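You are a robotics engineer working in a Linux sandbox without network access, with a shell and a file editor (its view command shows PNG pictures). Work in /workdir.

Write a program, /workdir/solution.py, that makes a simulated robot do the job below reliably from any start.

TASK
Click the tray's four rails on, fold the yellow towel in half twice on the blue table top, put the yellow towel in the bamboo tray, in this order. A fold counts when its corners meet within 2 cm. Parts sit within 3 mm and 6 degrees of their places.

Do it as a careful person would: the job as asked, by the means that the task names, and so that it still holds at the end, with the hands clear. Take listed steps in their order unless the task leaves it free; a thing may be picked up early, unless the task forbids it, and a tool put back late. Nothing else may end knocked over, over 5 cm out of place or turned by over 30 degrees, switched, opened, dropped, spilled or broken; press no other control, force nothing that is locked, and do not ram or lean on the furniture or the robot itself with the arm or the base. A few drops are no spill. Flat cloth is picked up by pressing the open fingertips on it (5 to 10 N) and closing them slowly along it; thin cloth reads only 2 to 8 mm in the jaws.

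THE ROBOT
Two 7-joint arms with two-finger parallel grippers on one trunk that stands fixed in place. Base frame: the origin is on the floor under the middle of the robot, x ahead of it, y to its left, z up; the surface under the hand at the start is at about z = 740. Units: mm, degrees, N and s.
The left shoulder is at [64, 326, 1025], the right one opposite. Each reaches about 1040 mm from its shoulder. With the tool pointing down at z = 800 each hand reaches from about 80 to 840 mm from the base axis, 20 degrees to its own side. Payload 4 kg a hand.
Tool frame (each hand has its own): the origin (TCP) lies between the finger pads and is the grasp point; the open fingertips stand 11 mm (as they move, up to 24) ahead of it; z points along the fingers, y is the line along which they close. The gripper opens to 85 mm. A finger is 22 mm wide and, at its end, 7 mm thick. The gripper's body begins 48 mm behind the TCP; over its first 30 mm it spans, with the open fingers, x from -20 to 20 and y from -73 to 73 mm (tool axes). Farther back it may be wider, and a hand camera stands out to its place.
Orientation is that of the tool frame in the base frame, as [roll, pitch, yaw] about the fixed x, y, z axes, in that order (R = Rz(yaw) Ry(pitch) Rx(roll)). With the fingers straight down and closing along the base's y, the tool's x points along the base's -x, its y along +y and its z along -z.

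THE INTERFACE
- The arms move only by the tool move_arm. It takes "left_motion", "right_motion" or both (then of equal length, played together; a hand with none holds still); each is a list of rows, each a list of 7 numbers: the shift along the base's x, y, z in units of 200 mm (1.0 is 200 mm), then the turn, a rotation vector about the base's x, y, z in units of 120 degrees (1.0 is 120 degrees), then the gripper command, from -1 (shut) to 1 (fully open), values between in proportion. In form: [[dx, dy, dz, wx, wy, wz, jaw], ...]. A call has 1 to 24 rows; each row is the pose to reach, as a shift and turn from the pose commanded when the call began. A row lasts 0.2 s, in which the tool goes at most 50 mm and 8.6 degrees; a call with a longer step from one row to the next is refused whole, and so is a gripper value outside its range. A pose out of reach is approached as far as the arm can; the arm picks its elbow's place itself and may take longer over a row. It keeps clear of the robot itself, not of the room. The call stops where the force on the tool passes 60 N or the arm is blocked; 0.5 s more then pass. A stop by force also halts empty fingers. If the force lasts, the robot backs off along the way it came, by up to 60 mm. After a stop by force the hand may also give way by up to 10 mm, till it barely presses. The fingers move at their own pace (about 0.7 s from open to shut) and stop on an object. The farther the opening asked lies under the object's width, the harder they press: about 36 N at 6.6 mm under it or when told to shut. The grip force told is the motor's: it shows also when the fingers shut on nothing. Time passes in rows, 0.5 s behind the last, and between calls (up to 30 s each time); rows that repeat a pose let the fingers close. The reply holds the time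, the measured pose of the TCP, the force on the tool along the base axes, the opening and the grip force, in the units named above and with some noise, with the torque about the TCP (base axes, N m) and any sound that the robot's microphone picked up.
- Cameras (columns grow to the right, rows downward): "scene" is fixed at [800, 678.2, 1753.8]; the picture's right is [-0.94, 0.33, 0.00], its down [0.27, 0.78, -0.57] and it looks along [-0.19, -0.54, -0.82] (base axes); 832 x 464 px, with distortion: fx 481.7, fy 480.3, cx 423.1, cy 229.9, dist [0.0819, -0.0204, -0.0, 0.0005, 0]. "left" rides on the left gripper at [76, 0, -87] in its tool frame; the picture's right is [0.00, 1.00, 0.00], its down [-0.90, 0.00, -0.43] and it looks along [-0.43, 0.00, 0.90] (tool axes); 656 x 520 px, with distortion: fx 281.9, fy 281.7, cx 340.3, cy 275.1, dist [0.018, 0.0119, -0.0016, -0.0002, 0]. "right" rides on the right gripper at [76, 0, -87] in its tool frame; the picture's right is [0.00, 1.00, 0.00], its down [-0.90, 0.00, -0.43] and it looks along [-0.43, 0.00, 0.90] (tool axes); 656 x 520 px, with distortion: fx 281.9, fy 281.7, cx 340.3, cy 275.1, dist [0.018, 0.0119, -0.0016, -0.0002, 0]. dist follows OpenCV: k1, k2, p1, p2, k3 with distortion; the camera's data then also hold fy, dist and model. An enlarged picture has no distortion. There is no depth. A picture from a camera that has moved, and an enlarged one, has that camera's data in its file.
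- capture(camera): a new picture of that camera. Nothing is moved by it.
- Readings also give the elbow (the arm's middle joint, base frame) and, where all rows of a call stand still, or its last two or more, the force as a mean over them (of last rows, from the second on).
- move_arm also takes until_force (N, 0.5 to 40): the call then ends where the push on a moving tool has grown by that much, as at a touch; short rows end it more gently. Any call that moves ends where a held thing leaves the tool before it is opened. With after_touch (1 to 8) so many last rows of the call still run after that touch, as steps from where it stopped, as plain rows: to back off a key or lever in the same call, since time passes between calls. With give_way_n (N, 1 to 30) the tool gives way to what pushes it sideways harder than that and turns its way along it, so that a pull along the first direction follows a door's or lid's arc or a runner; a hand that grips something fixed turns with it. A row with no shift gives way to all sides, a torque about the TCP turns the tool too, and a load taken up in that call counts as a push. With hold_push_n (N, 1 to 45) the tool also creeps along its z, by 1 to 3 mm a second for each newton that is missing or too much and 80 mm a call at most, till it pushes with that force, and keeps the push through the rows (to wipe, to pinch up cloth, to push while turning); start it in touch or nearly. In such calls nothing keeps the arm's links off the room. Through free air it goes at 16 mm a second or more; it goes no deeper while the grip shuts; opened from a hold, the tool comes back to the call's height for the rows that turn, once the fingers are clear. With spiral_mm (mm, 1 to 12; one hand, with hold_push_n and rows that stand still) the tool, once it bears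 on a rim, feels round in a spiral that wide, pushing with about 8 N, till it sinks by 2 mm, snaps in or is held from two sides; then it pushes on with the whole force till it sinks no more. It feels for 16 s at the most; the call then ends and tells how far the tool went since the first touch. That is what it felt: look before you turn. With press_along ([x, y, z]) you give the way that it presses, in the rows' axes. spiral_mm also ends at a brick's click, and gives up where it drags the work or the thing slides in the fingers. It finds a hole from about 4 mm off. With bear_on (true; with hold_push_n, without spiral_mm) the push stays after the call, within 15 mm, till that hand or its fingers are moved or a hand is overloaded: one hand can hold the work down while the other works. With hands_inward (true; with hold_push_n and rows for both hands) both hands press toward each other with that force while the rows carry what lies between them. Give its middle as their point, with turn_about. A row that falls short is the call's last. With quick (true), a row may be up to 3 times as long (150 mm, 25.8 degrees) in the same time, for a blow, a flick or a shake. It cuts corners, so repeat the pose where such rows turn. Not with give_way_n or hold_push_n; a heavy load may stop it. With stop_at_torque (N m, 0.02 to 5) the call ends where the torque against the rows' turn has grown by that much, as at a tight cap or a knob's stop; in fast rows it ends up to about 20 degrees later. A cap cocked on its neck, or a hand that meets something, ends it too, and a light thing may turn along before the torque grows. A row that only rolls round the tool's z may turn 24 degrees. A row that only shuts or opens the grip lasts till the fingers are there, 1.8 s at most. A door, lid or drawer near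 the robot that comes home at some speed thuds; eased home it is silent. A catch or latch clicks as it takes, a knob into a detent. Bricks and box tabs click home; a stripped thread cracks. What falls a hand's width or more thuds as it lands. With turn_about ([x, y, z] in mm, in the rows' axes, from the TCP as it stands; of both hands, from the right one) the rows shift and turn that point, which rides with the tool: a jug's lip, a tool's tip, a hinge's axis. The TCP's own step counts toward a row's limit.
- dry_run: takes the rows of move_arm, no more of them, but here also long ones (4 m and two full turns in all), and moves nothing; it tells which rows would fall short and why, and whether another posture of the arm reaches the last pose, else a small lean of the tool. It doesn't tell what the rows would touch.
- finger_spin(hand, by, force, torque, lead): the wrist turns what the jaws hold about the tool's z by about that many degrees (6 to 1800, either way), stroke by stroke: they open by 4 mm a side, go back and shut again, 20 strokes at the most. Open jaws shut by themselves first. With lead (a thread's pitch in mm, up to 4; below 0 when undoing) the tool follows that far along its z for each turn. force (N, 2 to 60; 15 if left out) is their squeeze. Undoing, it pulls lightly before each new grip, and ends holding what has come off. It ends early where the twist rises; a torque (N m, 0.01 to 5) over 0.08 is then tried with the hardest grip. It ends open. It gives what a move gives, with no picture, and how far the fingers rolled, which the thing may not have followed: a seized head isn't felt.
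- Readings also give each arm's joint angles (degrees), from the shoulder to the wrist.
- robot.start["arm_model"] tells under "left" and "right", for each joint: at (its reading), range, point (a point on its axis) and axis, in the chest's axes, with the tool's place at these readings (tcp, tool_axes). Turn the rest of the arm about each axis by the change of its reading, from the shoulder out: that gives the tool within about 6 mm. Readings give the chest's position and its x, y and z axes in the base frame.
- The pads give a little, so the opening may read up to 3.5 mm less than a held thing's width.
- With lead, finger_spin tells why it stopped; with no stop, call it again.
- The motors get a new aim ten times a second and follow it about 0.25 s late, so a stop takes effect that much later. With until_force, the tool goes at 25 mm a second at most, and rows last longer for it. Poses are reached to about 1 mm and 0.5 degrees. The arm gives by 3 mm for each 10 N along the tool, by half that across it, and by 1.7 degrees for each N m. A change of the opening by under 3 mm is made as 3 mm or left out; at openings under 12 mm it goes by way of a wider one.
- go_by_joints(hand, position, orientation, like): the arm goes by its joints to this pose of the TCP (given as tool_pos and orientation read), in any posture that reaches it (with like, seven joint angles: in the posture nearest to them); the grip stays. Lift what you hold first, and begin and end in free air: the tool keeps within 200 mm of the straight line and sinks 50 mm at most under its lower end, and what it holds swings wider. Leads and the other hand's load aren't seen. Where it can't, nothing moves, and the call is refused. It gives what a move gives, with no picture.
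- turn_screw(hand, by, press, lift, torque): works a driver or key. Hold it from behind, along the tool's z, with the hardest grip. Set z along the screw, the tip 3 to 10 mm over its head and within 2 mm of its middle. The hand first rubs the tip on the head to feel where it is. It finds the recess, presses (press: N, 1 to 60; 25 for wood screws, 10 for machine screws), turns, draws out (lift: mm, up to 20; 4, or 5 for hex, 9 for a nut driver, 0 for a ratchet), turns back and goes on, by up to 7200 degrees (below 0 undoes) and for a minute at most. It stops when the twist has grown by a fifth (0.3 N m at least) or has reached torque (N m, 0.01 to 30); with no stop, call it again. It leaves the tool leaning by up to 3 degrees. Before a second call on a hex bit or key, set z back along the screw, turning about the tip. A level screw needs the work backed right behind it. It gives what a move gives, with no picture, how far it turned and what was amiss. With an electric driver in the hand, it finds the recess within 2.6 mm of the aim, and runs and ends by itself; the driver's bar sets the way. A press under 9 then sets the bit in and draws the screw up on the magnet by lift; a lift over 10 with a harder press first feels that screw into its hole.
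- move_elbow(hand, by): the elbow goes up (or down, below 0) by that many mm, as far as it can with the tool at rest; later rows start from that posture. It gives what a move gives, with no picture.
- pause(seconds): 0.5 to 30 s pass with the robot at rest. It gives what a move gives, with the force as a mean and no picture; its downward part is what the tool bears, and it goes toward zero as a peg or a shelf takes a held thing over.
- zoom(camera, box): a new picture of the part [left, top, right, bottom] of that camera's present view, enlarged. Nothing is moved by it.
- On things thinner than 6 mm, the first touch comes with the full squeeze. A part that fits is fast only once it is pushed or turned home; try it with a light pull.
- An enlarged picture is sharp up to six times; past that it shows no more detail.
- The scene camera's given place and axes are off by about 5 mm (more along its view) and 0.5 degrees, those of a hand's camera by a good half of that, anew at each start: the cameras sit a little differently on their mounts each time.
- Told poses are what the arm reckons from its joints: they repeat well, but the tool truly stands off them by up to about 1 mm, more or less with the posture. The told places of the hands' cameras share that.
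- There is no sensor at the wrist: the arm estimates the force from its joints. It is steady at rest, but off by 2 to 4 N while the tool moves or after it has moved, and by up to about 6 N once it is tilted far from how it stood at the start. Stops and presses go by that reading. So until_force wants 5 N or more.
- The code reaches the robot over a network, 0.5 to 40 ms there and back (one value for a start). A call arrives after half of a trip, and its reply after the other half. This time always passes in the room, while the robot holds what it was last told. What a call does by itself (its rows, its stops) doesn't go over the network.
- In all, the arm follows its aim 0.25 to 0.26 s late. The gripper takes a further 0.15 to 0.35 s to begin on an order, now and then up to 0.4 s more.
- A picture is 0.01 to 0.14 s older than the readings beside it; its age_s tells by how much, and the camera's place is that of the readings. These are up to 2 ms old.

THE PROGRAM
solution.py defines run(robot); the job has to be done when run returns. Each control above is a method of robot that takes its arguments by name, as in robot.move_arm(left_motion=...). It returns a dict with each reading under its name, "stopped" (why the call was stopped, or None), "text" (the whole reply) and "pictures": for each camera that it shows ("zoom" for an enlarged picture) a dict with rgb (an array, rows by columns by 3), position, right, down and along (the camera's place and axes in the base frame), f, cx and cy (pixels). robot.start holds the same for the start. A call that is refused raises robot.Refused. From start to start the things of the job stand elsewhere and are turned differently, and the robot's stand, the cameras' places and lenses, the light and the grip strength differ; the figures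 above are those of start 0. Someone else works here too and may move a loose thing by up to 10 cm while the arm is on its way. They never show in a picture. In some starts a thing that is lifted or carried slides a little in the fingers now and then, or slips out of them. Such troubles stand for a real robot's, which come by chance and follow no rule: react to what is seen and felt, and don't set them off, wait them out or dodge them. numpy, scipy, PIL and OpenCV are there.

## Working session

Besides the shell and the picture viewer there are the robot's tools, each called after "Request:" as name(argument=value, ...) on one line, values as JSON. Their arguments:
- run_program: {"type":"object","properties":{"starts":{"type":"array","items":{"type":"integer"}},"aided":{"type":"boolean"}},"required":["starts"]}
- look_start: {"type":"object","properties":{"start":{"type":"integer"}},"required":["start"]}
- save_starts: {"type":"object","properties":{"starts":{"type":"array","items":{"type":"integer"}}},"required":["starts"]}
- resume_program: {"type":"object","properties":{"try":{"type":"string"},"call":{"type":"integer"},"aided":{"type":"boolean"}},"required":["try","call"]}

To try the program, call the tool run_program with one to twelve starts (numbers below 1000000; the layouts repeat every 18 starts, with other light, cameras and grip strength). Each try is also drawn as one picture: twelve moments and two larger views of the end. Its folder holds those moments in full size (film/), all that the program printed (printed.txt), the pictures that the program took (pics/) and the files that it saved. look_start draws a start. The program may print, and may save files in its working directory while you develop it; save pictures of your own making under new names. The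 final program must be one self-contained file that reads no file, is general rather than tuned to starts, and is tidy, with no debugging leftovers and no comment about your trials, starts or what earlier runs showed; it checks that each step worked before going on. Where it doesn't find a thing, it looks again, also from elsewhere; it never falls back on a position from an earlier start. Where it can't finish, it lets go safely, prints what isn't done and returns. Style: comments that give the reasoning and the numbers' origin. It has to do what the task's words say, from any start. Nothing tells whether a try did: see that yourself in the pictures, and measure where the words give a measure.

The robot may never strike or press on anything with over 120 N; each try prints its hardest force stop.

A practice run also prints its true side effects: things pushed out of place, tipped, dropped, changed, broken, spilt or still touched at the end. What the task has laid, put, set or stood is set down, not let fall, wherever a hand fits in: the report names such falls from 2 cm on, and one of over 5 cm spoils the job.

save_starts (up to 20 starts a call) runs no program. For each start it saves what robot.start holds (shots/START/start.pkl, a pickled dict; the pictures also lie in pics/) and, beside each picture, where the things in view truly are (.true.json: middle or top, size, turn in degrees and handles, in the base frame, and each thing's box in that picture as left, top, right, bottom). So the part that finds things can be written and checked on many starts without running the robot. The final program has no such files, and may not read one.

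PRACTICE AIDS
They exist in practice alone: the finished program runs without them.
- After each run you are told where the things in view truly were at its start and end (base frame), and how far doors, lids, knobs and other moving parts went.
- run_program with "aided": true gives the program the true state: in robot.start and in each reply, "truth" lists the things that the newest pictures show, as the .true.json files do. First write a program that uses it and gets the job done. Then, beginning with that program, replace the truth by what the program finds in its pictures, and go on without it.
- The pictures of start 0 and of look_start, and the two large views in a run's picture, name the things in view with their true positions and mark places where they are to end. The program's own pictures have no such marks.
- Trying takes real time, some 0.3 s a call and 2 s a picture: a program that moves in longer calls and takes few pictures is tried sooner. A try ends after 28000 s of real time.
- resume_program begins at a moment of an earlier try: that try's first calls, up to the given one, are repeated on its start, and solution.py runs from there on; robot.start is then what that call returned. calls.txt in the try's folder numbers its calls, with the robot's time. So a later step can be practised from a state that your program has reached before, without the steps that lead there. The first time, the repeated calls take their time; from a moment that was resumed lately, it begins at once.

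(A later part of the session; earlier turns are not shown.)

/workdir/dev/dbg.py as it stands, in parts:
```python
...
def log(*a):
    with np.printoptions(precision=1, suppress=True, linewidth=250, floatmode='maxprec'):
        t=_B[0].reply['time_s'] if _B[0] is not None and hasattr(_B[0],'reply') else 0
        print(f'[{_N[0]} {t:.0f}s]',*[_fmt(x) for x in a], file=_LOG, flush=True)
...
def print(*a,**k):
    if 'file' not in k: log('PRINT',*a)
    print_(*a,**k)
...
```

View /workdir/pics/m.png

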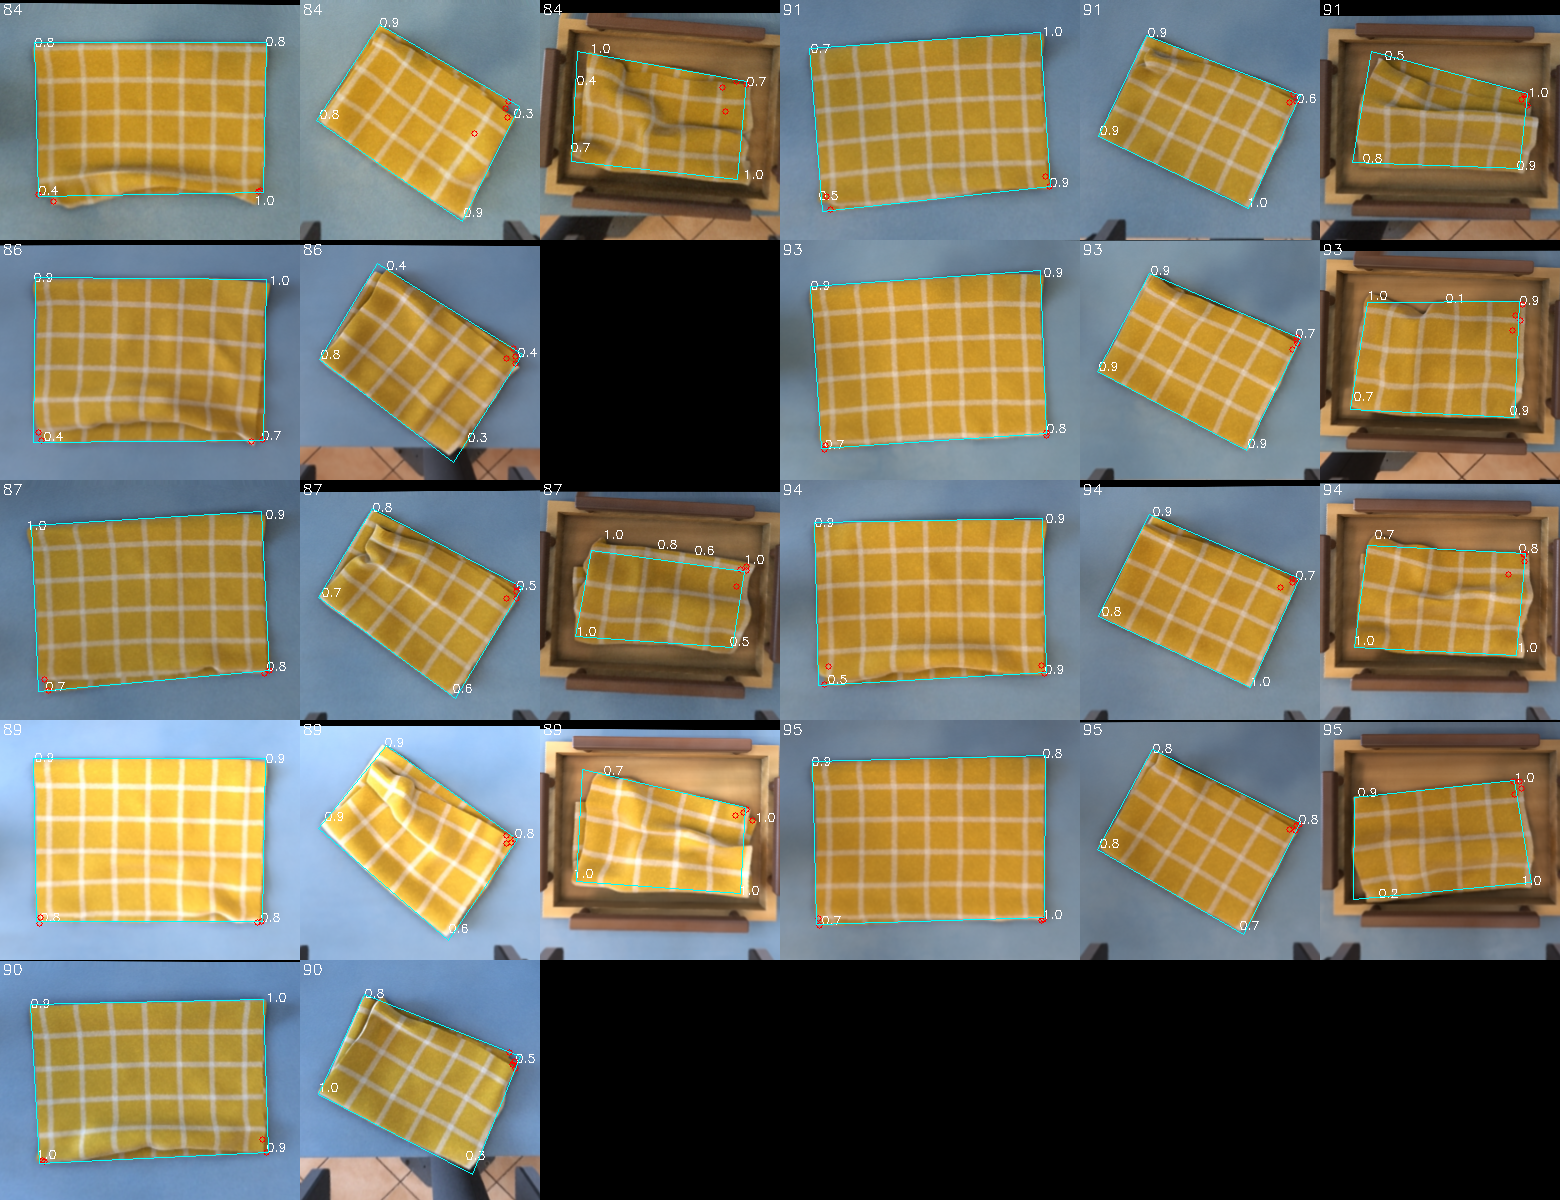

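```bash
cd /workdir; cat > dev/an5.py <<'EOF'
import re,sys,glob,json,numpy as np
C=lambda l:np.array(json.loads(re.search(r'\[\[.*?\]\]',l).group(0)),float)
fr=lambda a:np.array([[np.cos(np.radians(a)),np.sin(np.radians(a)),0],[-np.sin(np.radians(a)),np.cos(np.radians(a)),0],[0,0,1]])
S=lambda v:'(%3d %3d %3d)'%tuple(np.round(v))
A,B=sys.argv[2:4]
for d in sorted(glob.glob(f'/workdir/runs/{sys.argv[1]}_*')):
    if len(sys.argv)>4 and d.split('start')[-1] not in sys.argv[4:]: continue
    L=open(d+'/log.txt').read().split('\n'); order=None; on=False
    for i,l in enumerate(L):
        if 'TRIAL (' in l: held=C(L[i+1])[:,2]
        if 'FOLD1' in l:
            c=C(L[i-1]); o=np.argsort(c[:,1]); order=[*sorted(o[:2],key=lambda k:held[k]),*sorted(o[2:],key=lambda k:held[k])]
        if A in l: on=True; print(d[-8:])
        if B in l: on=False
        if on and 'tips' in l and order:
            c=C(l)[order]; t=C(l.split('tips')[1]); a=np.degrees(np.arctan2(*(t[0]-t[1])[1::-1])) if np.linalg.norm(t[0]-t[1])<300 else 0
            r=(c-c[2])@fr(a).T
            print('  %-8s P2b-R %s P2t %s P1t %s P1b %s'%(l.split(']')[1].split('[')[0].strip(),S((c[2]-t[1])@fr(a).T),S(r[3]),S(r[1]),S(r[0])),'w',l.split(' w ')[1].split('tips')[0],'z',t[:,2],'top',l.split('top')[1])
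EOF
python3 dev/an5.py 067 FOLD2 STOWED 87 89 91 93 94 95
```

```text
_start87
  pinched  P2b-R (-18 -127  -3) P2t (  2  21   0) P1t (-11  15   3) P1b ( -6   6   4) w 10.9 4.00  z [3. 4.] top  28
  carried  P2b-R (-23  10 -144) P2t (  6  -4  15) P1t ( -9  -6  33) P1b (-10  -4  17) w 9.60 4.00  z [197. 196.] top  217
  carried  P2b-R (-24   7 -143) P2t (  5  -3  15) P1t ( -8  -6  33) P1b (-11  -3  17) w 9.60 4.00  z [200. 200.] top  221
  carried  P2b-R (-24   8 -126) P2t (  3  12   3) P1t (-10  -5  15) P1b (-12 -11   3) w 9.60 4.00  z [137. 135.] top  157
  carried  P2b-R (-27 -28 -82) P2t (  3  26   0) P1t (-12  -3   0) P1b ( -9  -1   2) w 9.60 4.00  z [90. 91.] top  110
  carried  P2b-R (-27 -66 -36) P2t (  4  25   0) P1t (-11  -3   0) P1b ( -9   1   3) w 9.60 4.00  z [46. 45.] top  66
  carried  P2b-R (-28 -80 -18) P2t (  4  24   0) P1t ( -9  -2   0) P1b ( -9   1   3) w 9.60 4.00  z [28. 27.] top  50
  open     P2b-R (-28 -98 -16) P2t (  4  25   0) P1t ( -9  -4   0) P1b ( -9   1   3) w 40.3 39.9  z [25. 25.] top  42
  off      P2b-R (-27 -98 -96) P2t (  4  24   0) P1t ( -9  -4   0) P1b ( -9   1   3) w 40.3 40.3  z [105. 105.] top  42
_start89
  pinched  P2b-R (-23 -117  -1) P2t (  4  10  -2) P1t (  9   5   3) P1b ( -1   7   2) w 3.20 5.60  z [3. 4.] top  32
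  carried  P2b-R (-16  10 -132) P2t ( 14   0  -6) P1t ( -1 -11  22) P1b (-13  -4  23) w 3.20 5.20  z [197. 196.] top  224
  carried  P2b-R (-19   1 -133) P2t ( 15   2  -6) P1t (  1  -6  23) P1b (-13  -3  25) w 3.20 5.20  z [199. 199.] top  227
  carried  P2b-R (-19   0 -127) P2t ( 13   8   0) P1t ( -1  -8  17) P1b (-14  -4  20) w 3.20 5.20  z [135. 136.] top  165
  carried  P2b-R (-19 -24 -81) P2t ( 12   6  -1) P1t ( -2  -2   3) P1b (-13  11   1) w 3.20 5.20  z [91. 91.] top  119
  carried  P2b-R (-20 -63 -35) P2t ( 12   5  -1) P1t ( -2  -3   4) P1b (-13  10   1) w 3.20 5.20  z [44. 45.] top  73
  carried  P2b-R (-24 -70 -18) P2t ( 11   5  -1) P1t ( -4  -3   3) P1b (-13  11   1) w 3.20 5.20  z [29. 28.] top  56
  open     P2b-R (-26 -85 -15) P2t ( 12   5  -1) P1t ( -4  -4   3) P1b (-13  12   1) w 40.0 39.6  z [25. 25.] top  51
  off      P2b-R (-27 -86 -96) P2t ( 12   5  -1) P1t ( -4  -4   3) P1b (-13  12   1) w 40.0 39.6  z [106. 106.] top  44
_start91
  pinched  P2b-R (-13 -131  -3) P2t (  0  12   0) P1t (-10  11   0) P1b (  0   0   4) w 7.20 9.50  z [3. 4.] top  33
  carried  P2b-R (-16   7 -142) P2t (  5  -1   0) P1t (-11  -9  38) P1b ( -2  -8   4) w 6.10 3.40  z [197. 197.] top  221
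  carried  P2b-R (-15   8 -140) P2t (  3   0   0) P1t (-13 -12  35) P1b ( -5 -11   3) w 6.10 3.40  z [199. 199.] top  224
  carried  P2b-R (-18   8 -126) P2t (  2   4   0) P1t ( -7   1  17) P1b ( -1  -5   0) w 6.10 3.40  z [136. 135.] top  160
  carried  P2b-R (-21 -25 -79) P2t (  3   7  -2) P1t ( -7  15   1) P1b ( -3   1   4) w 6.10 3.40  z [89. 90.] top  113
  carried  P2b-R (-20 -67 -35) P2t (  3   7  -2) P1t ( -6  15   1) P1b ( -3   1   5) w 6.10 3.40  z [46. 46.] top  71
  carried  P2b-R (-23 -79 -18) P2t (  3   7  -2) P1t ( -5  15   1) P1b ( -3   1   5) w 6.10 3.40  z [27. 29.] top  53
  open     P2b-R (-24 -93 -13) P2t (  3   7  -2) P1t ( -5  15   1) P1b ( -3   1   4) w 39.5 40.3  z [25. 24.] top  41
  off      P2b-R (-24 -93 -94) P2t (  3   7  -2) P1t ( -5  15   1) P1b ( -3   1   5) w 39.5 40.3  z [104. 105.] top  42
_start93
  pinched  P2b-R (-17 -124  -5) P2t ( -2  18   0) P1t ( -6  10   3) P1b ( -1   4   4) w 4.10 6.80  z [2. 6.] top  33
  carried  P2b-R (-11   9 -140) P2t (  4  -2  -2) P1t ( -7 -14  31) P1b (  0 -15   4) w 3.60 4.40  z [199. 197.] top  224
  carried  P2b-R (-14   4 -140) P2t (  4  -1  -1) P1t ( -5 -11  29) P1b (  1 -14   5) w 3.60 4.40  z [201. 200.] top  228
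  carried  P2b-R (-15   9 -125) P2t (  4   1   0) P1t ( -5 -12  14) P1b (  2 -20   2) w 3.60 4.40  z [136. 134.] top  162
  carried  P2b-R (-22 -28 -81) P2t (  9  14   0) P1t ( -5 -11   0) P1b (  6  -6   4) w 3.60 4.40  z [90. 90.] top  116
  carried  P2b-R (-20 -68 -37) P2t (  9  13   0) P1t ( -5  -9   0) P1b (  6  -6   3) w 3.60 4.40  z [44. 46.] top  72
  carried  P2b-R (-21 -86 -19) P2t ( 10  14   0) P1t ( -3 -23   0) P1b (  7  -7   1) w 3.60 4.40  z [29. 28.] top  57
  open     P2b-R (-21 -105 -16) P2t ( 10  14   0) P1t ( -3 -23   0) P1b (  7  -7   1) w 39.6 40.5  z [25. 25.] top  41
  off      P2b-R (-21 -106 -97) P2t (  9  14   0) P1t ( -2 -23   0) P1b (  7  -7   1) w 39.6 40.5  z [105. 106.] top  40
_start94
  pinched  P2b-R (-31 -114  -3) P2t ( 16  17   1) P1t (  2   3   6) P1b (  6   1   7) w 9.30 8.40  z [2. 4.] top  32
  carried  P2b-R (-26  -3 -131) P2t ( 25   2   1) P1t (  2  -9  26) P1b (  0  -8  22) w 3.50 4.10  z [198. 195.] top  223
  carried  P2b-R (-31  -7 -132) P2t ( 25   3   0) P1t (  3 -11  28) P1b (  0 -11  25) w 3.50 4.10  z [200. 200.] top  227
  carried  P2b-R (-29  -9 -126) P2t ( 26  16  14) P1t (  3 -13  21) P1b (  1 -13  19) w 3.50 4.10  z [137. 135.] top  162
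  carried  P2b-R (-30 -32 -81) P2t ( 21  28   1) P1t (  0   0   2) P1b ( -1   9   1) w 3.50 4.10  z [89. 90.] top  118
  carried  P2b-R (-29 -73 -36) P2t ( 21  27   1) P1t (  0   0   2) P1b ( -1   9   1) w 3.50 4.10  z [44. 45.] top  72
  carried  P2b-R (-29 -88 -13) P2t ( 22  27   1) P1t ( -1   0   2) P1b ( -1   9   1) w 3.50 4.10  z [24. 22.] top  49
  open     P2b-R (-30 -109 -15) P2t ( 22  27   1) P1t ( -1   0   2) P1b ( -1   9   1) w 40.0 40.3  z [22. 24.] top  45
  off      P2b-R (-29 -110 -95) P2t ( 22  27   1) P1t ( -1   0   2) P1b ( -1   9   1) w 40.0 40.3  z [103. 104.] top  43
_start95
  pinched  P2b-R (-16 -134  -1) P2t (  6  14  -2) P1t ( -2  12   3) P1b (  1   4   4) w 5.60 7.70  z [2. 4.] top  35
  carried  P2b-R (-14  -6 -145) P2t ( 11   4   0) P1t (  0   2  23) P1b ( 12  -5   3) w 4.80 5.60  z [197. 196.] top  224
  carried  P2b-R (-17 -10 -146) P2t ( 13   5   0) P1t (  1   4  23) P1b ( 11  -5   3) w 4.80 5.60  z [199. 201.] top  227
  carried  P2b-R (-16  -7 -124) P2t (  9   8  -1) P1t ( -1   0   2) P1b ( 12  -6  -1) w 4.80 5.60  z [135. 134.] top  163
  carried  P2b-R (-16 -33 -79) P2t (  9   8  -2) P1t ( -2  -9   1) P1b ( 11  -9   3) w 4.80 5.60  z [90. 90.] top  117
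  carried  P2b-R (-16 -73 -34) P2t (  9   9  -2) P1t ( -2 -10   1) P1b ( 11  -9   3) w 4.80 5.60  z [46. 45.] top  73
  carried  P2b-R (-18 -87 -18) P2t (  9   8  -2) P1t ( -1 -11   1) P1b ( 11  -9   4) w 4.80 5.60  z [28. 29.] top  56
  open     P2b-R (-15 -106 -14) P2t (  9   8  -2) P1t ( -1 -12   1) P1b ( 11 -10   4) w 40.0 39.6  z [25. 25.] top  53
  off      P2b-R (-16 -107 -94) P2t (  9   8  -2) P1t (  2 -10   1) P1b ( 11 -10   2) w 40.0 39.6  z [105. 105.] top  42
```

```bash
cd /workdir; n=$(grep -n "FOLD2" runs/067_start93/log.txt | cut -d: -f1); sed -n "$n,\$p" runs/067_start93/log.txt | cut -c1-30; ls runs/067_start93/pics | tail -40
```

```text
[422 603s] FOLD2 [155.1 235.6 
 [458.4 248.7]
 [348.3  40.4]
 [504.9 -36.1]]
[425 607s] > drag_tray [ 450. 
[438 627s] see 0.27 [[498,-32,
[446 636s]   pinched [[496,-32
[446 636s]    corners ([460.3 
[448 640s]   carried [[479,-3,
[451 647s]   carried [[488,-40
[453 649s]   carried [[489,-40
[455 651s]   carried [[501,-41
[457 653s]   carried [[498,-41
[459 654s]   carried [[513,-41
[461 655s]   open [[513,-412,9
[465 658s]   off [[513,-411,9]
[470 662s] see 0.24 [[513,-411
[470 662s] STOWED [213.  151. 
462_right.json
462_right.png
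465_right.json
465_right.png
475_right.json
475_right.png
478_right.json
478_right.png
481_left.json
481_left.png
482_right.json
482_right.png
487_scene.json
487_scene.png
489_scene.json
489_scene.png
492_scene.json
492_scene.png
494_scene.json
494_scene.png
496_scene.json
496_scene.png
498_scene.json
498_scene.png
500_scene.json
500_scene.png
502_scene.json
502_scene.png
503_left.json
503_left.png
504_right.json
504_right.png
506_scene.json
506_scene.png
507_left.json
507_left.png
508_right.json
508_right.png
511_right.json
511_right.png
```

```bash
cd /workdir; grep -n "def stow" -A38 runs/057_start71/solution.py; grep -n "^P = \|^P=" -A3 runs/057_start71/solution.py; tail -22 runs/057_start71/log.txt | cut -c1-200; grep -l "STOWED" runs/*/log.txt
```

```text
1311:def stow(bench, cloth):
1312-    """Carry the twice folded towel into the tray, which stands crosswise within reach of both hands."""
1313-    shape = cloth.shape(-20)
1314-    span, gap, lap = 85.0, shape.size[1] - 52, 26.0
1315-    free = shape.size[0] - span - lap
1316-    heading = angle(np.subtract(*shape.side(2)))
1317-    ahead = way(heading - 90)
1318-    held = shape.side_middle(2) + ahead * (lap + span)
1319-    pinch(bench, cloth, held - ahead * span / 2, heading, gap, span, ahead)
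1320-    turn = 90 + wrap(bench.tray[2] - 90, 180)
1321-    inward = way(turn - 90)
1322-    goal = bench.tray[:2] + inward * (shape.size[0] / 2 - free)
1323-    carry(bench, [abreast(held + 0.6 * free * ahead, heading, gap, TABLE_Z + free + 10)]
1324-          + swing_round((held + free * ahead, heading, 900), (goal + inward * free, turn, 900), gap), 15)
1325-    carry(bench, [abreast(goal + inward * s, turn, gap, FLOOR_Z + z) for s, z in ((free, free + 15), (-8, lap + 8), (5, 10), (0, 9))], 15)
1326-    unpinch(bench, span, inward)
1327-    bench.towel = bench.tray[:2]
1328-    let_go(bench)
1329-
1330-
1331-# ---- development only
1332-import time as _time, pickle as _pickle, json as _json, functools as _ft, traceback as _tb
1333-_LOG = open('log.txt', 'w'); _B=[None]; _N=[0]; _TRUTH=[[]]
1334-def log(*a):
1335-    with np.printoptions(precision=1, suppress=True, linewidth=250, floatmode='maxprec'):
1336-        t=_B[0].reply['time_s'] if _B[0] is not None and hasattr(_B[0],'reply') else 0
1337-        print(f'[{_N[0]} {t:.0f}s]',*[_fmt(x) for x in a], file=_LOG, flush=True)
1338-def _fmt(x):
1339-    if isinstance(x,(float,np.floating)): return f'{x:.2f}' if abs(x)<10 else f'{x:.1f}'
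1340-    if isinstance(x,(tuple,list)): return '('+' '.join(str(_fmt(y)) for y in x)+')'
1341-    if isinstance(x,np.ndarray) and x.size>24: return f'<{x.shape}>'
1342-    if isinstance(x,(View,Bench)): return ''
1343-    return x
1344-print_=print
1345-def print(*a,**k):
1346-    if 'file' not in k: log('PRINT',*a)
1347-    print_(*a,**k)
1348-def truth(name,r=None):
1349-    return [t for t in (_TRUTH[0] if r is None else r.get('truth', [])) if name in t['name'] and 'centre' in t]
[27 363s]  pinched [[556,-78,1],[565,-71,2],[787,145,3],[783,143,1]] (11 310 5 317 321 305) w 6.80 85.2 top 19
[31 370s]  ready [[551,-73,1],[559,-66,3],[787,144,3],[783,142,1]] (11 310 5 316 321 306) w 6.00 70.5 top 69
[39 375s]  slid [[560,-74,23],[565,-68,20],[787,144,3],[783,142,1]] (8 307 5 311 315 303) w 6.00 52.0 top 69
[43 378s]  shut [[556,-75,33],[559,-70,30],[784,138,3],[780,136,1]] (7 308 5 309 313 304) w 6.00 2.30 top 69
[44 378s]    tip [572.  -55.3 757.1]
[44 378s]   bite 26.4 2.03
[46 383s]  up [[652,20,357],[653,22,349],[671,14,35],[671,6,43]] (8 315 11 315 323 307) w 6.00 2.30 top 357
[48 386s]  swung [[516,-122,347],[517,-120,339],[545,-120,25],[544,-129,33]] (8 315 12 315 323 307) w 6.00 2.30 top 347
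[53 392s]  laid [[697,58,153],[698,60,145],[575,-94,2],[565,-101,1]] (8 244 12 257 247 254) w 6.00 2.30 top 153
[57 397s]  down [[572,-97,31],[576,-92,28],[565,-103,2],[554,-108,1]] (7 30 12 37 30 38) w 6.00 2.30 top 31
[57 397s]    tip [588.3 -77.7 755.5]
[62 401s] SFOLD [[555,-109,2],[569,-98,6],[565,-103,1],[554,-108,1]] (18 8 12 2 12 19) w 22.0 22.4 top 22
[65 409s] see 0.27 [[555,-109,742],[569,-98,746],[565,-103,741],[554,-108,741]] (18 8 12 2 12 19) 0.27 762
[65 409s] [233.  161.9 229.8 172. ] [5.4 4.6 5.4 5.4]
[69 410s]   reset right
[72 421s]   pressed ((735.7 [-1.   2.9 11.6] (0.25 -0.03 0.04)) (736.2 [-1.9 -1.7 11.6] (-0.10 -0.05 0.08)))
[79 426s]  pinched [[557,-107,2],[571,-96,6],[566,-100,1],[556,-106,1]] (18 8 12 2 11 19) w 3.20 6.00 top 33
[81 431s]  up [[448,-19,30],[441,-27,50],[446,-16,17],[450,-29,29]] (23 35 18 10 13 23) w 3.20 5.60 top 192
[85 435s]  down [[494,-22,4],[513,-29,6],[495,-24,1],[500,-33,1]] (20 19 10 13 4 14) w 3.20 5.60 top 33
[89 439s] STOW [[488,-19,4],[506,-27,5],[489,-20,1],[493,-29,1]] (20 19 10 12 3 14) w 84.8 85.2 top 17
[93 443s] see 0.26 [[488,-19,744],[506,-27,745],[489,-20,741],[493,-29,741]] (20 19 10 12 3 14) 0.26 757
[93 443s] [229.  159.  232.9 162.5] [3.8 9.2 9.2 7.7]
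runs/044_start36/log.txt
runs/044_start38/log.txt
runs/044_start39/log.txt
runs/044_start41/log.txt
runs/044_start42/log.txt
runs/044_start46/log.txt
runs/044_start47/log.txt
runs/044_start51/log.txt
runs/051_start59/log.txt
runs/051_start62/log.txt
runs/051_start64/log.txt
runs/051_start71/log.txt
runs/061_start71/log.txt
runs/063_start74/log.txt
runs/063_start76/log.txt
runs/063_start78/log.txt
runs/063_start81/log.txt
runs/063_start82/log.txt
runs/063_start83/log.txt
runs/066_start71/log.txt
runs/067_start84/log.txt
runs/067_start87/log.txt
runs/067_start89/log.txt
runs/067_start91/log.txt
runs/067_start93/log.txt
runs/067_start94/log.txt
runs/067_start95/log.txt
```

```bash
cd /workdir; for f in runs/051_start{59,62,64,71} runs/061_start71 runs/063_start{74,76,78,81,82,83}; do echo "== $f"; tac $f/log.txt | sed '/FOLD2/{n;q}' | tac | grep "\[\[.*\]\] *(\|\]\] \[" | grep -v "FOLD2" | cut -c1-170 | tail -9; done; sed -n '370,410p' dev/old/towelwork_tent.py; grep "^P = " -A2 runs/063_start74/solution.py
```

```text
== runs/051_start59
[303 512s] see 0.28 [[652,36,748],[609,49,744],[665,30,746],[662,77,741]] (45 59 47 43 14 60) 0.27 773
[317 536s] see 0.28 [[652,36,748],[609,49,744],[665,30,746],[662,77,741]] (45 59 47 43 14 60) 0.27 773
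[323 547s]   pinched [[-110,48,2],[-97,3,1],[-115,60,9],[-65,53,1]] (47 60 50 45 15 60) w 5.80 9.90 z 5 45
[326 556s]   carried [[-105,0,105],[-90,-12,132],[-110,25,101],[-73,2,96]] (33 52 43 33 25 42) w 5.80 9.60 z 160 197
[328 559s]   carried [[-112,49,10],[-93,-10,9],[-112,64,10],[-72,57,9]] (62 77 41 41 15 70) w 5.80 9.60 z 18 55
[335 572s] see 0.25 [[564,-305,752],[497,-288,749],[579,-303,752],[571,-266,749]] (69 83 38 40 15 77) 0.25 784
[345 590s] END [[408,-450,751],[407,-381,749],[414,-464,751],[448,-446,749]] (69 83 39 40 15 77) 0.25 784
== runs/051_start62
[316 522s] see 0.30 [[687,45,741],[617,26,742],[662,22,741],[641,29,741]] (73 45 22 49 34 24) 0.29 772
[330 548s] see 0.31 [[687,45,741],[617,26,742],[662,22,741],[641,29,741]] (73 45 22 49 34 24) 0.29 772
[336 560s]   pinched [[-78,92,1],[-117,31,2],[-111,67,1],[-110,51,1]] (72 37 17 52 41 21) w 11.2 8.80 z 5 46
[339 568s]   carried [[-73,14,61],[-106,12,108],[-109,17,94],[-108,13,109]] (57 15 16 59 49 2) w 8.50 6.80 z 160 195
[341 571s]   carried [[-69,65,9],[-111,14,9],[-111,65,9],[-109,48,9]] (67 51 17 44 42 34) w 8.50 6.80 z 20 58
[348 586s] see 0.25 [[577,-259,749],[524,-300,749],[578,-295,749],[560,-295,749]] (67 54 18 40 36 36) 0.24 783
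[358 605s] END [[675,-366,749],[680,-433,749],[706,-385,749],[697,-400,749]] (67 55 17 40 36 37) 0.25 783
== runs/051_start64
[348 546s] see 0.29 [[651,23,742],[639,33,741],[650,25,747],[691,38,741]] (16 15 43 43 5 52) 0.28 759
[361 570s] see 0.29 [[651,23,742],[639,33,741],[650,25,747],[691,38,741]] (16 15 43 43 5 52) 0.28 759
[367 581s]   pinched [[-110,58,2],[-106,42,1],[-111,46,12],[-79,91,1]] (16 13 56 45 15 55) w 6.50 8.00 z 4 38
[370 589s]   carried [[-105,12,94],[-92,5,97],[-110,13,114],[-74,13,66]] (15 26 60 42 21 37) w 6.50 7.70 z 160 193
[372 593s]   carried [[-109,47,11],[-96,39,9],[-111,33,10],[-80,73,10]] (15 17 51 39 14 37) w 6.00 7.70 z 20 57
[379 606s] see 0.26 [[554,-309,751],[547,-296,749],[555,-309,756],[583,-283,749]] (15 17 39 39 5 38) 0.26 771
[388 622s] END [[357,-526,751],[365,-514,749],[357,-527,754],[393,-542,749]] (15 16 39 39 3 40) 0.26 770
== runs/051_start71
[228 394s] see 0.32 [[644,122,741],[639,49,741],[650,17,741],[763,152,742]] (73 34 176 123 105 161) 0.31 779
[244 420s] see 0.32 [[644,122,741],[639,49,741],[650,17,741],[763,152,742]] (73 34 176 123 105 161) 0.31 779
[250 431s]   pinched [[-20,30,1],[-91,43,1],[-113,63,1],[62,130,2]] (72 30 187 130 98 177) w 4.40 5.20 z 3 48
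[253 441s]   carried [[189,-13,1],[-101,9,116],[-110,13,98],[169,24,52]] (312 21 283 66 315 278) w 4.40 5.20 z 160 194
[255 444s]   carried [[188,54,1],[-112,37,10],[-110,63,9],[159,69,59]] (301 26 273 67 298 277) w 4.40 5.20 z 18 69
[264 459s] see 0.24 [[583,-7,741],[547,-308,749],[571,-308,749],[597,-35,795]] (303 24 278 62 301 281) 0.25 808
[278 480s] END [[799,-383,741],[484,-372,749],[489,-397,749],[763,-398,795]] (315 25 278 67 310 284) 0.25 810
== runs/061_start71
[89 433s] see 0.27 [[492,-12,758],[589,0,742],[561,-9,742],[548,-10,741]] (99 29 13 59 71 42) 0.26 794
[106 456s] see 0.27 [[492,-12,758],[589,0,742],[561,-9,742],[548,-10,741]] (99 29 13 59 71 42) 0.26 794
[114 466s]   pinched [[494,-11,18],[591,-6,2],[561,-13,1],[547,-14,1]] (98 31 14 56 69 45) w 3.60 7.50 tips [[460,183,2],[456,19,3]] top 41
[118 477s]   carried [[555,-343,13],[558,-334,9],[535,-344,17],[533,-344,16]] (10 26 2 22 20 28) w 3.60 5.20 tips [[549,-143,127],[545,-314,127]] top 160
[120 481s]   carried [[561,-340,9],[563,-333,9],[533,-343,10],[528,-344,9]] (7 32 5 33 28 37) w 3.60 5.20 tips [[456,-141,16],[452,-310,16]] top 48
[122 483s]   open [[559,-342,9],[560,-334,9],[531,-343,10],[525,-345,9]] (8 30 6 34 28 37) w 40.4 40.4 tips [[435,-140,10],[433,-310,13]] top 39
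[129 490s] see 0.26 [[559,-341,749],[560,-334,749],[531,-344,750],[526,-345,749]] (7 31 5 33 28 36) 0.26 773
== runs/063_start74
[427 557s]   carried [[468,-43,135],[483,-29,122],[471,-38,116],[467,-34,114]] (24 16 6 23 20 19) w 6.60 6.60 tips [[535,150,146],[465,-13,146]] top 179
[429 561s]   carried [[433,-368,140],[441,-351,126],[433,-363,120],[429,-362,118]] (23 16 5 23 21 18) w 6.60 6.60 tips [[424,-164,150],[419,-342,151]] top 183
[431 563s]   carried [[433,-368,83],[441,-350,70],[433,-363,64],[428,-361,61]] (24 16 6 24 20 19) w 6.60 6.60 tips [[424,-164,95],[419,-342,94]] top 128
[433 564s]   carried [[464,-368,50],[472,-350,36],[465,-362,30],[461,-361,29]] (24 15 4 22 21 17) w 6.60 6.60 tips [[454,-164,61],[450,-342,61]] top 94
[435 566s]   carried [[556,-369,27],[563,-352,12],[547,-364,9],[537,-364,9]] (24 20 10 27 21 29) w 6.60 6.60 tips [[546,-166,38],[542,-344,38]] top 71
[437 567s]   carried [[547,-370,23],[562,-353,20],[546,-365,9],[535,-363,9]] (23 23 11 20 15 31) w 6.60 6.60 tips [[535,-167,23],[530,-345,24]] top 56
[439 568s]   carried [[551,-371,17],[565,-353,14],[539,-365,9],[533,-360,9]] (23 29 8 23 16 33) w 6.60 6.60 tips [[538,-167,19],[533,-345,19]] top 52
[442 574s]   open [[546,-361,10],[561,-340,9],[532,-352,9],[526,-348,9]] (26 31 7 24 17 36) w 80.5 80.1 tips [[502,-166,2],[496,-345,8]] top 50
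[448 581s] see 0.24 [[548,-360,752],[561,-340,749],[532,-351,749],[526,-348,749]] (24 31 7 25 19 36) 0.23 791
== runs/063_start76
[589 798s]   carried [[463,-43,152],[501,-16,124],[482,-44,119],[477,-28,132]] (54 34 21 29 38 28) w 8.00 7.20 tips [[551,136,147],[471,-19,146]] top 195
[591 802s]   carried [[421,-367,154],[442,-326,125],[437,-360,122],[428,-347,134]] (54 34 20 29 36 27) w 8.00 6.80 tips [[426,-168,150],[419,-342,149]] top 198
[593 804s]   carried [[422,-366,100],[442,-325,69],[438,-359,67],[428,-346,80]] (55 34 21 29 37 28) w 7.60 6.80 tips [[426,-167,95],[419,-341,95]] top 143
[595 806s]   carried [[452,-369,66],[472,-327,35],[469,-361,34],[459,-348,46]] (56 34 20 30 37 27) w 7.60 6.80 tips [[457,-170,62],[450,-343,61]] top 109
[597 808s]   carried [[544,-372,43],[564,-330,12],[562,-365,12],[551,-351,24]] (56 35 21 29 37 27) w 7.60 6.80 tips [[548,-172,38],[541,-346,38]] top 85
[599 809s]   carried [[533,-372,29],[562,-333,13],[558,-366,9],[540,-353,13]] (51 33 23 26 33 30) w 8.00 6.80 tips [[537,-173,23],[530,-347,24]] top 71
[601 810s]   carried [[536,-371,22],[566,-332,13],[565,-364,10],[546,-351,11]] (50 32 23 25 32 28) w 8.00 6.80 tips [[540,-173,20],[533,-346,17]] top 68
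[604 816s]   open [[541,-371,14],[563,-334,13],[561,-365,12],[543,-349,10]] (43 31 24 22 21 25) w 80.8 80.4 tips [[505,-168,3],[496,-345,3]] top 50
[610 822s] see 0.23 [[540,-372,750],[567,-333,754],[561,-365,752],[543,-349,751]] (48 33 24 23 22 29) 0.24 788
== runs/063_start78
[522 732s]   carried [[458,-70,152],[456,-74,145],[463,-76,128],[465,-52,142]] (8 18 28 22 25 24) w 6.50 6.50 tips [[548,112,145],[465,-50,146]] top 181
[524 736s]   carried [[424,-365,156],[425,-370,149],[432,-369,133],[423,-347,146]] (9 17 27 21 25 23) w 6.50 5.90 tips [[428,-165,150],[422,-345,150]] top 186
[526 738s]   carried [[425,-364,100],[425,-369,93],[433,-368,77],[424,-346,90]] (9 18 27 21 25 23) w 6.50 5.90 tips [[427,-164,95],[423,-344,94]] top 130
[528 739s]   carried [[455,-366,67],[456,-370,60],[463,-369,44],[454,-347,57]] (8 17 27 21 25 23) w 6.50 5.90 tips [[457,-166,62],[453,-345,61]] top 98
[530 742s]   carried [[547,-367,45],[548,-372,38],[556,-371,22],[546,-349,35]] (9 18 27 21 25 23) w 6.50 5.90 tips [[550,-167,38],[545,-347,39]] top 75
[532 743s]   carried [[534,-367,27],[535,-372,20],[547,-371,9],[534,-349,17]] (9 16 27 21 23 23) w 6.50 6.50 tips [[537,-168,24],[533,-347,22]] top 59
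[534 744s]   carried [[539,-367,25],[540,-372,17],[553,-371,9],[538,-348,14]] (9 15 28 22 22 24) w 6.50 5.90 tips [[542,-168,19],[537,-347,19]] top 55
[537 750s]   open [[533,-365,14],[544,-369,10],[559,-366,9],[525,-338,18]] (12 15 45 28 26 37) w 80.8 80.5 tips [[505,-166,2],[501,-346,3]] top 42
[543 757s] see 0.23 [[542,-365,756],[545,-369,751],[559,-365,749],[525,-338,759]] (7 15 45 32 18 38) 0.23 782
== runs/063_start81
[412 571s]   carried [[454,-47,148],[468,-48,122],[454,-45,118],[453,-46,133]] (30 15 15 15 30 19) w 6.90 8.10 tips [[530,141,146],[461,-22,145]] top 178
[414 575s]   carried [[423,-367,153],[435,-364,126],[421,-366,123],[422,-368,138]] (30 14 15 15 30 18) w 6.90 8.10 tips [[426,-169,150],[420,-341,150]] top 183
[416 577s]   carried [[423,-367,98],[435,-364,70],[421,-366,67],[422,-368,82]] (31 14 15 16 31 18) w 6.90 8.10 tips [[425,-170,94],[420,-342,94]] top 128
[418 578s]   carried [[453,-369,65],[466,-365,38],[452,-367,35],[452,-369,50]] (30 14 15 15 30 19) w 6.90 8.10 tips [[456,-170,61],[450,-343,62]] top 95
[420 580s]   carried [[546,-371,41],[559,-367,14],[542,-370,12],[546,-371,26]] (30 17 15 15 29 18) w 6.90 8.10 tips [[549,-174,38],[543,-345,38]] top 71
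[422 581s]   carried [[532,-371,26],[561,-360,20],[542,-371,9],[542,-368,18]] (32 25 9 13 20 21) w 7.20 8.10 tips [[537,-174,24],[529,-345,23]] top 56
[424 582s]   carried [[538,-371,23],[566,-360,12],[540,-369,9],[547,-362,13]] (32 28 11 16 14 19) w 7.20 8.10 tips [[539,-174,22],[535,-346,19]] top 52
[427 588s]   open [[543,-370,13],[565,-360,10],[534,-368,9],[543,-362,10]] (24 32 11 9 10 22) w 80.7 80.4 tips [[503,-171,4],[500,-345,2]] top 37
[433 594s] see 0.24 [[547,-371,753],[564,-363,751],[533,-369,749],[542,-363,752]] (19 32 11 9 15 22) 0.24 777
== runs/063_start82
[414 599s]   carried [[486,-32,135],[501,-24,123],[489,-33,117],[485,-21,112]] (21 16 14 26 18 20) w 7.30 7.30 tips [[571,156,145],[485,-3,146]] top 184
[416 603s]   carried [[435,-370,139],[444,-358,126],[437,-371,120],[429,-363,115]] (20 16 12 26 19 19) w 7.30 6.80 tips [[428,-166,150],[421,-346,149]] top 189
[418 604s]   carried [[435,-371,84],[444,-359,71],[436,-372,65],[428,-363,60]] (20 16 13 26 19 20) w 7.30 6.80 tips [[427,-166,95],[420,-346,94]] top 133
[420 606s]   carried [[464,-372,51],[474,-359,38],[466,-372,32],[457,-364,27]] (21 16 13 26 19 21) w 7.30 6.80 tips [[457,-168,62],[450,-346,61]] top 101
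[422 608s]   carried [[557,-376,28],[560,-363,10],[547,-378,9],[531,-370,9]] (22 20 18 33 22 30) w 7.30 6.80 tips [[549,-172,38],[543,-351,38]] top 77
[424 609s]   carried [[548,-374,19],[563,-360,13],[546,-375,9],[530,-369,9]] (21 23 17 21 10 34) w 7.30 7.30 tips [[537,-171,22],[531,-349,26]] top 62
[426 610s]   carried [[554,-376,16],[569,-359,13],[544,-375,9],[533,-359,9]] (23 30 19 28 12 36) w 7.30 7.30 tips [[542,-172,19],[537,-350,22]] top 59
[429 616s]   open [[547,-375,13],[562,-357,11],[529,-372,9],[520,-358,11]] (24 36 17 32 19 42) w 80.1 80.9 tips [[505,-170,2],[499,-348,2]] top 40
[435 622s] see 0.21 [[545,-375,751],[562,-359,751],[529,-374,749],[520,-362,751]] (23 36 15 28 16 42) 0.21 778
== runs/063_start83
[408 566s]   carried [[470,-65,117],[474,-61,117],[488,-40,101],[473,-62,116]] (6 30 31 4 35 2) w 5.90 6.50 tips [[550,120,146],[464,-41,146]] top 180
[410 570s]   carried [[438,-360,122],[441,-355,122],[449,-331,109],[441,-356,121]] (6 28 29 5 34 1) w 5.90 6.50 tips [[426,-161,149],[423,-343,151]] top 182
[412 571s]   carried [[438,-359,64],[441,-354,65],[448,-330,51],[440,-355,63]] (6 29 29 5 33 2) w 5.90 6.50 tips [[425,-162,95],[423,-342,93]] top 128
[414 573s]   carried [[469,-359,33],[472,-354,33],[479,-330,20],[471,-355,32]] (6 28 29 5 33 2) w 5.90 6.50 tips [[456,-162,62],[454,-342,62]] top 96
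[416 575s]   carried [[559,-360,9],[561,-356,9],[577,-333,9],[536,-356,9]] (4 28 47 23 32 25) w 5.90 6.50 tips [[548,-163,37],[546,-344,38]] top 71
[418 576s]   carried [[563,-362,9],[562,-357,9],[577,-334,9],[527,-354,9]] (5 27 54 37 31 35) w 5.90 6.50 tips [[537,-164,23],[533,-343,21]] top 57
[420 577s]   carried [[570,-363,9],[568,-357,9],[577,-334,9],[532,-354,9]] (6 25 49 39 30 36) w 5.90 6.50 tips [[541,-164,20],[539,-343,19]] top 55
[423 583s]   open [[551,-369,9],[550,-360,9],[562,-338,9],[511,-354,9]] (9 25 53 43 33 39) w 79.9 80.7 tips [[504,-163,4],[503,-343,3]] top 34
[429 589s] see 0.22 [[552,-368,749],[550,-360,749],[561,-338,749],[510,-354,749]] (8 25 53 44 31 40) 0.22 774
def stow(bench, shape):
    """Carry the twice folded towel into the tray, which stands crosswise. The hands pinch up a ridge of all
    four layers right behind the corners, so that these can't shift, and draw it flat again in the tray."""
    lap, span, length = P['lap'], P['span'], TOWEL[1] / 2
    holds = {h: Hold(lap, 26.0, 0.0, 0.0) for h in HANDS}
    corners = dict(zip(("right", "left"), shape.side(0)))
    heading = angle(corners["left"] - corners["right"])

    def jaws(far, high, opening=0.0):
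        inward = across(way(heading))
        shut = holding(holds, corners, heading, inward, lambda hold: (far, high))
        return {h: finger_pose(changed(q, opening=opening), inward) for h, q in shut.items()}

    def stroke(openings, push):     # the finger by the corners stands still
        bench.move(**{h: bench.q[h] for h in HANDS}, rest=6, hold_push_n=push)
        inward = at(across(way(heading)), 0)
        bench.move(**{h: [changed(bench.q[h], opening=w, shift=inward * (w - bench.width(h)) / 2) for w in openings]
                      for h in HANDS}, rest=2, hold_push_n=push)

    hover(bench, jaws(lap, 14, span), 70)
    bench.move(**jaws(lap, 14, span))
    stroke(np.linspace(span - 4, 0, 16), 8)
    free, floor = length - lap - span, FLOOR_Z - TABLE_Z
    stations = [jaws(lap + 10, 40), jaws(lap + 30, 150)]
    carry(bench, stations, 15)
    width, heading = dist(*corners.values()), 90 + wrap(bench.tray[2] - 90, 180)
    corners = ends(bench.tray[:2] - across(way(heading)) * length / 2, heading, width)
    carry(bench, [jaws(135, 150)], 20)
    for far, high in ((135, free + 30), (105, free - 3), (lap - 8, lap + 10), (lap + 5, 13), (lap, 11)):
        carry(bench, [jaws(far, floor + high)], 12)
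    stroke(np.linspace(10, span, 15), 5)
    dbg_mark(bench, "open")
    bench.move(**{h: changed(bench.q[h], shift=110 * UP) for h in HANDS}, step=15)
    bench.towel = bench.tray[:2]
P = dict(pd1=42.0, d1=38.0, inset=20.0, margin=12.0, tilt=2.5, zl1=-12.0, zend=10.0, short1=2.0, wopen=40.0, shear=4.0, push=0.0,
         bite=26.0, al=18.0, left2=36.0, zl2=-5.0, H=65.0, short2=13.0, shortl=0.0, brush=40.0, brush2=90.0, lift=70.0,
         peel1=(128, 0.87), peel2=(128, 0.9), trials=[], lap=20.0, span=80.0)
```

```bash
cd /workdir; python3 dev/an5.py 067 FOLD1 FOLD2 86 87 89 90 91 93 94 95 | sed 's/P2b-R ([^)]*)//' | grep -v "under\|pinched" | cut -c1-100; grep -n "^def pinch(" -A42 runs/057_start71/solution.py
```

```text
_start86
  scooped   P2t ( 11   2   1) P1t (-30 -293  24) P1b (-27 -306  18) w 8.80 2.40  z [61.  8.] top  80
  carried   P2t ( 25  27  -6) P1t ( 13  22 290) P1b ( 17  11 299) w 9.10 2.40  z [307. 317.] top  35
  at C      P2t (  4  16   2) P1t ( -7  44  54) P1b ( -1  35  55) w 9.10 2.40  z [35. 39.] top  58
  open      P2t (  0  16   2) P1t (-12  18  25) P1b ( -2  12  25) w 44.0 24.0  z [ 8. 23.] top  33
  off       P2t (  3  17   1) P1t (-12  19   9) P1b ( -7   9   4) w 44.0 24.0  z [89. 74.] top  21
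_start87
  scooped   P2t ( 17   2  -6) P1t (-25 -302  18) P1b (-21 -304  17) w 4.30 2.30  z [62.  9.] top  81
  carried   P2t ( 14  11   0) P1t (-13 -25 300) P1b (-10 -27 303) w 4.30 2.30  z [308. 317.] top  35
  at C      P2t (  4  21   0) P1t ( -1  36  57) P1b (  3  34  56) w 4.30 2.30  z [35. 37.] top  58
  open      P2t ( -1  21   0) P1t ( -9  18  26) P1b ( -4  16  29) w 43.9 24.1  z [ 9. 23.] top  35
  off       P2t (  5  20   0) P1t ( -8  14   3) P1b ( -4   6   4) w 43.9 24.1  z [89. 74.] top  31
_start89
  scooped   P2t (  8  -4   2) P1t (-19 -311  26) P1b (-33 -305  19) w 5.20 2.40  z [62.  7.] top  81
  carried   P2t (  0   8   5) P1t (  0  16 312) P1b (-11  16 303) w 4.80 2.40  z [307. 316.] top  35
  at C      P2t (  5  10  -2) P1t ( 14  28  59) P1b (  1  34  54) w 4.80 2.40  z [35. 39.] top  62
  open      P2t (  3  10  -2) P1t ( 20   9  32) P1b (  8  10  26) w 44.0 24.4  z [ 8. 24.] top  40
  off       P2t (  7  10  -2) P1t ( 12   0   2) P1b (  1   5   2) w 44.0 24.4  z [89. 73.] top  31
_start90
  scooped   P2t (  3   2   1) P1t (-14 -303  24) P1b (-29 -304  18) w 4.80 2.40  z [61.  8.] top  86
  carried   P2t ( -1  41  -2) P1t ( -5  31 294) P1b ( -5  33 301) w 4.80 2.40  z [308. 317.] top  35
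  at C      P2t ( -9  13   2) P1t ( -9  34  50) P1b ( -4  34  50) w 4.80 2.40  z [35. 38.] top  63
  open      P2t (-12   9   2) P1t (-13  12  11) P1b ( -9  11  23) w 44.4 24.4  z [ 7. 24.] top  35
  off       P2t (-10  13   0) P1t (-16  17  -1) P1b (-10   9   2) w 44.4 24.4  z [88. 73.] top  26
_start91
  scooped   P2t ( 19   1   0) P1t (-42 -304  16) P1b (-35 -302  17) w 4.90 2.30  z [62.  8.] top  85
  carried   P2t (  7  -4   2) P1t (-26  -6 306) P1b (-18  -3 309) w 4.20 2.30  z [307. 317.] top  35
  at C      P2t (  3  12   0) P1t ( -5  34  59) P1b (  5  31  57) w 4.20 2.30  z [35. 38.] top  60
  open      P2t ( -1  12   0) P1t ( -5   9  24) P1b (  1  10  29) w 44.1 23.9  z [ 8. 24.] top  36
  off       P2t (  3  12   0) P1t ( -6   9   1) P1b (  0   0   5) w 44.1 23.9  z [89. 74.] top  28
_start93
  scooped   P2t (  6  -2   1) P1t (-40 -310  20) P1b (-35 -309  19) w 3.20 2.40  z [62.  8.] top  92
  carried   P2t (  2   5   5) P1t (-16  -8 309) P1b (-10  -9 309) w 3.20 2.40  z [307. 317.] top  35
  at C      P2t (  0  18   0) P1t ( -3  29  63) P1b (  4  28  60) w 3.20 2.40  z [35. 38.] top  65
  open      P2t ( -3  18   0) P1t ( -2  11  31) P1b (  2  12  31) w 44.4 24.5  z [ 8. 24.] top  38
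  off       P2t (  2  18   0) P1t ( -3   7   3) P1b (  0   4   4) w 44.4 24.5  z [89. 72.] top  26
_start94
  scooped   P2t ( 23  -9   2) P1t (-33 -305  14) P1b (-30 -308  16) w 7.20 2.30  z [63.  7.] top  82
  carried   P2t ( 21  -3   2) P1t (  0 -21 295) P1b (  4 -21 299) w 4.30 2.30  z [307. 316.] top  34
  at C      P2t ( 14  12  -9) P1t (  0  29  31) P1b (  5  26  32) w 4.30 2.30  z [36. 39.] top  58
  open      P2t ( 11  14  -8) P1t (  0   5   5) P1b (  4   5   9) w 44.4 24.4  z [ 8. 24.] top  34
  off       P2t ( 15  19   1) P1t (  2   6   7) P1b (  5   1   8) w 44.4 24.4  z [89. 73.] top  25
_start95
  scooped   P2t ( 10   1   1) P1t (-29 -306  23) P1b (-30 -306  22) w 7.70 2.40  z [61.  8.] top  80
  carried   P2t (-10  38   2) P1t ( -6  44 302) P1b ( -5  42 303) w 7.10 2.40  z [309. 317.] top  35
  at C      P2t (  9  12  -1) P1t (  5  34  55) P1b (  7  34  53) w 6.80 2.40  z [36. 38.] top  58
  open      P2t (  6  13  -1) P1t (  2  15  30) P1b (  4  13  31) w 43.5 24.5  z [ 8. 24.] top  35
  off       P2t ( 10  12  -1) P1t (  1  10   4) P1b (  2   3   5) w 43.5 24.5  z [90. 73.] top  24
1153:def pinch(bench, cloth, middle, heading, gap, span, creep=(0.0, 0.0)):
1154-    """Press the open fingertips on the cloth and shut them along it. With creep, a level direction,
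1155-    the hands move so that the finger on that side stands still."""
1156-    press_down(bench, cloth, abreast(middle, heading, gap, TABLE_Z + 12, opening=span))
1157-    bench.move(**{h: [changed(bench.q[h], opening=w, shift=at(creep, 0) * (span - w) / 2)
1158-                      for w in np.linspace(span - 4, 0, int(span / 5))] for h in HANDS}, rest=2, hold_push_n=7)
1159-    if min(bench.width(h) for h in HANDS) < 0.8:
1160-        unpinch(bench, span, creep)
1161-        raise Mishap("the fingers missed the cloth")
1162-
1163-
1164-def unpinch(bench, span, creep=(0.0, 0.0)):
1165-    """The pinch in reverse: the pressed fingertips draw the ridge flat as they open."""
1166-    bench.move(**{h: bench.q[h] for h in HANDS}, rest=6, hold_push_n=5)
1167-    bench.move(**{h: [changed(bench.q[h], opening=w, shift=at(creep, 0) * (bench.width(h) - w) / 2)
1168-                      for w in np.linspace(8, span, int(span / 5))] for h in HANDS}, rest=2, hold_push_n=5)
1169-
1170-
1171-def let_go(bench):
1172-    low = [h for h in HANDS if bench.q[h][2] < CARRY_Z or bench.q[h][6] < 30]
1173-    if low:
1174-        bench.move(**{h: changed(bench.q[h], opening=max(bench.q[h][6], 50)) for h in low})
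1175-        for hand in low:
1176-            bench.lift(hand, CARRY_Z + 40)
1177-
1178-
1179-# ---------------------------------------------------------------- spreading the towel
1180-
1181-CORNERS = np.array([(1, -1), (1, 1), (-1, 1), (-1, -1)])      # by the signs of x and y
1182-
1183-
1184-def between(a, b):
1185-    """Middle and heading for the hands at two points: the left one takes what lies left, or farther out."""
1186-    return (a + b) / 2, 55 + wrap(angle(a - b) - 55, 180)
1187-
1188-
1189-def slide(bench, cloth, tracks):
1190-    """Press shut fingertips on the cloth and slide them along one or two tracks of equal length.
1191-    A pinch near a corner would curl it for good; a fingertip just slips once the cloth is taut."""
1192-    if len(tracks) == 2:
1193-        heading = between(tracks[0][0], tracks[1][0])[1]
1194-        tracks = dict(zip(HANDS, sorted(tracks, key=lambda t: -t[0] @ way(heading))))
1195-        # Side by side the hands need 150 mm; for less they lean apart.
```

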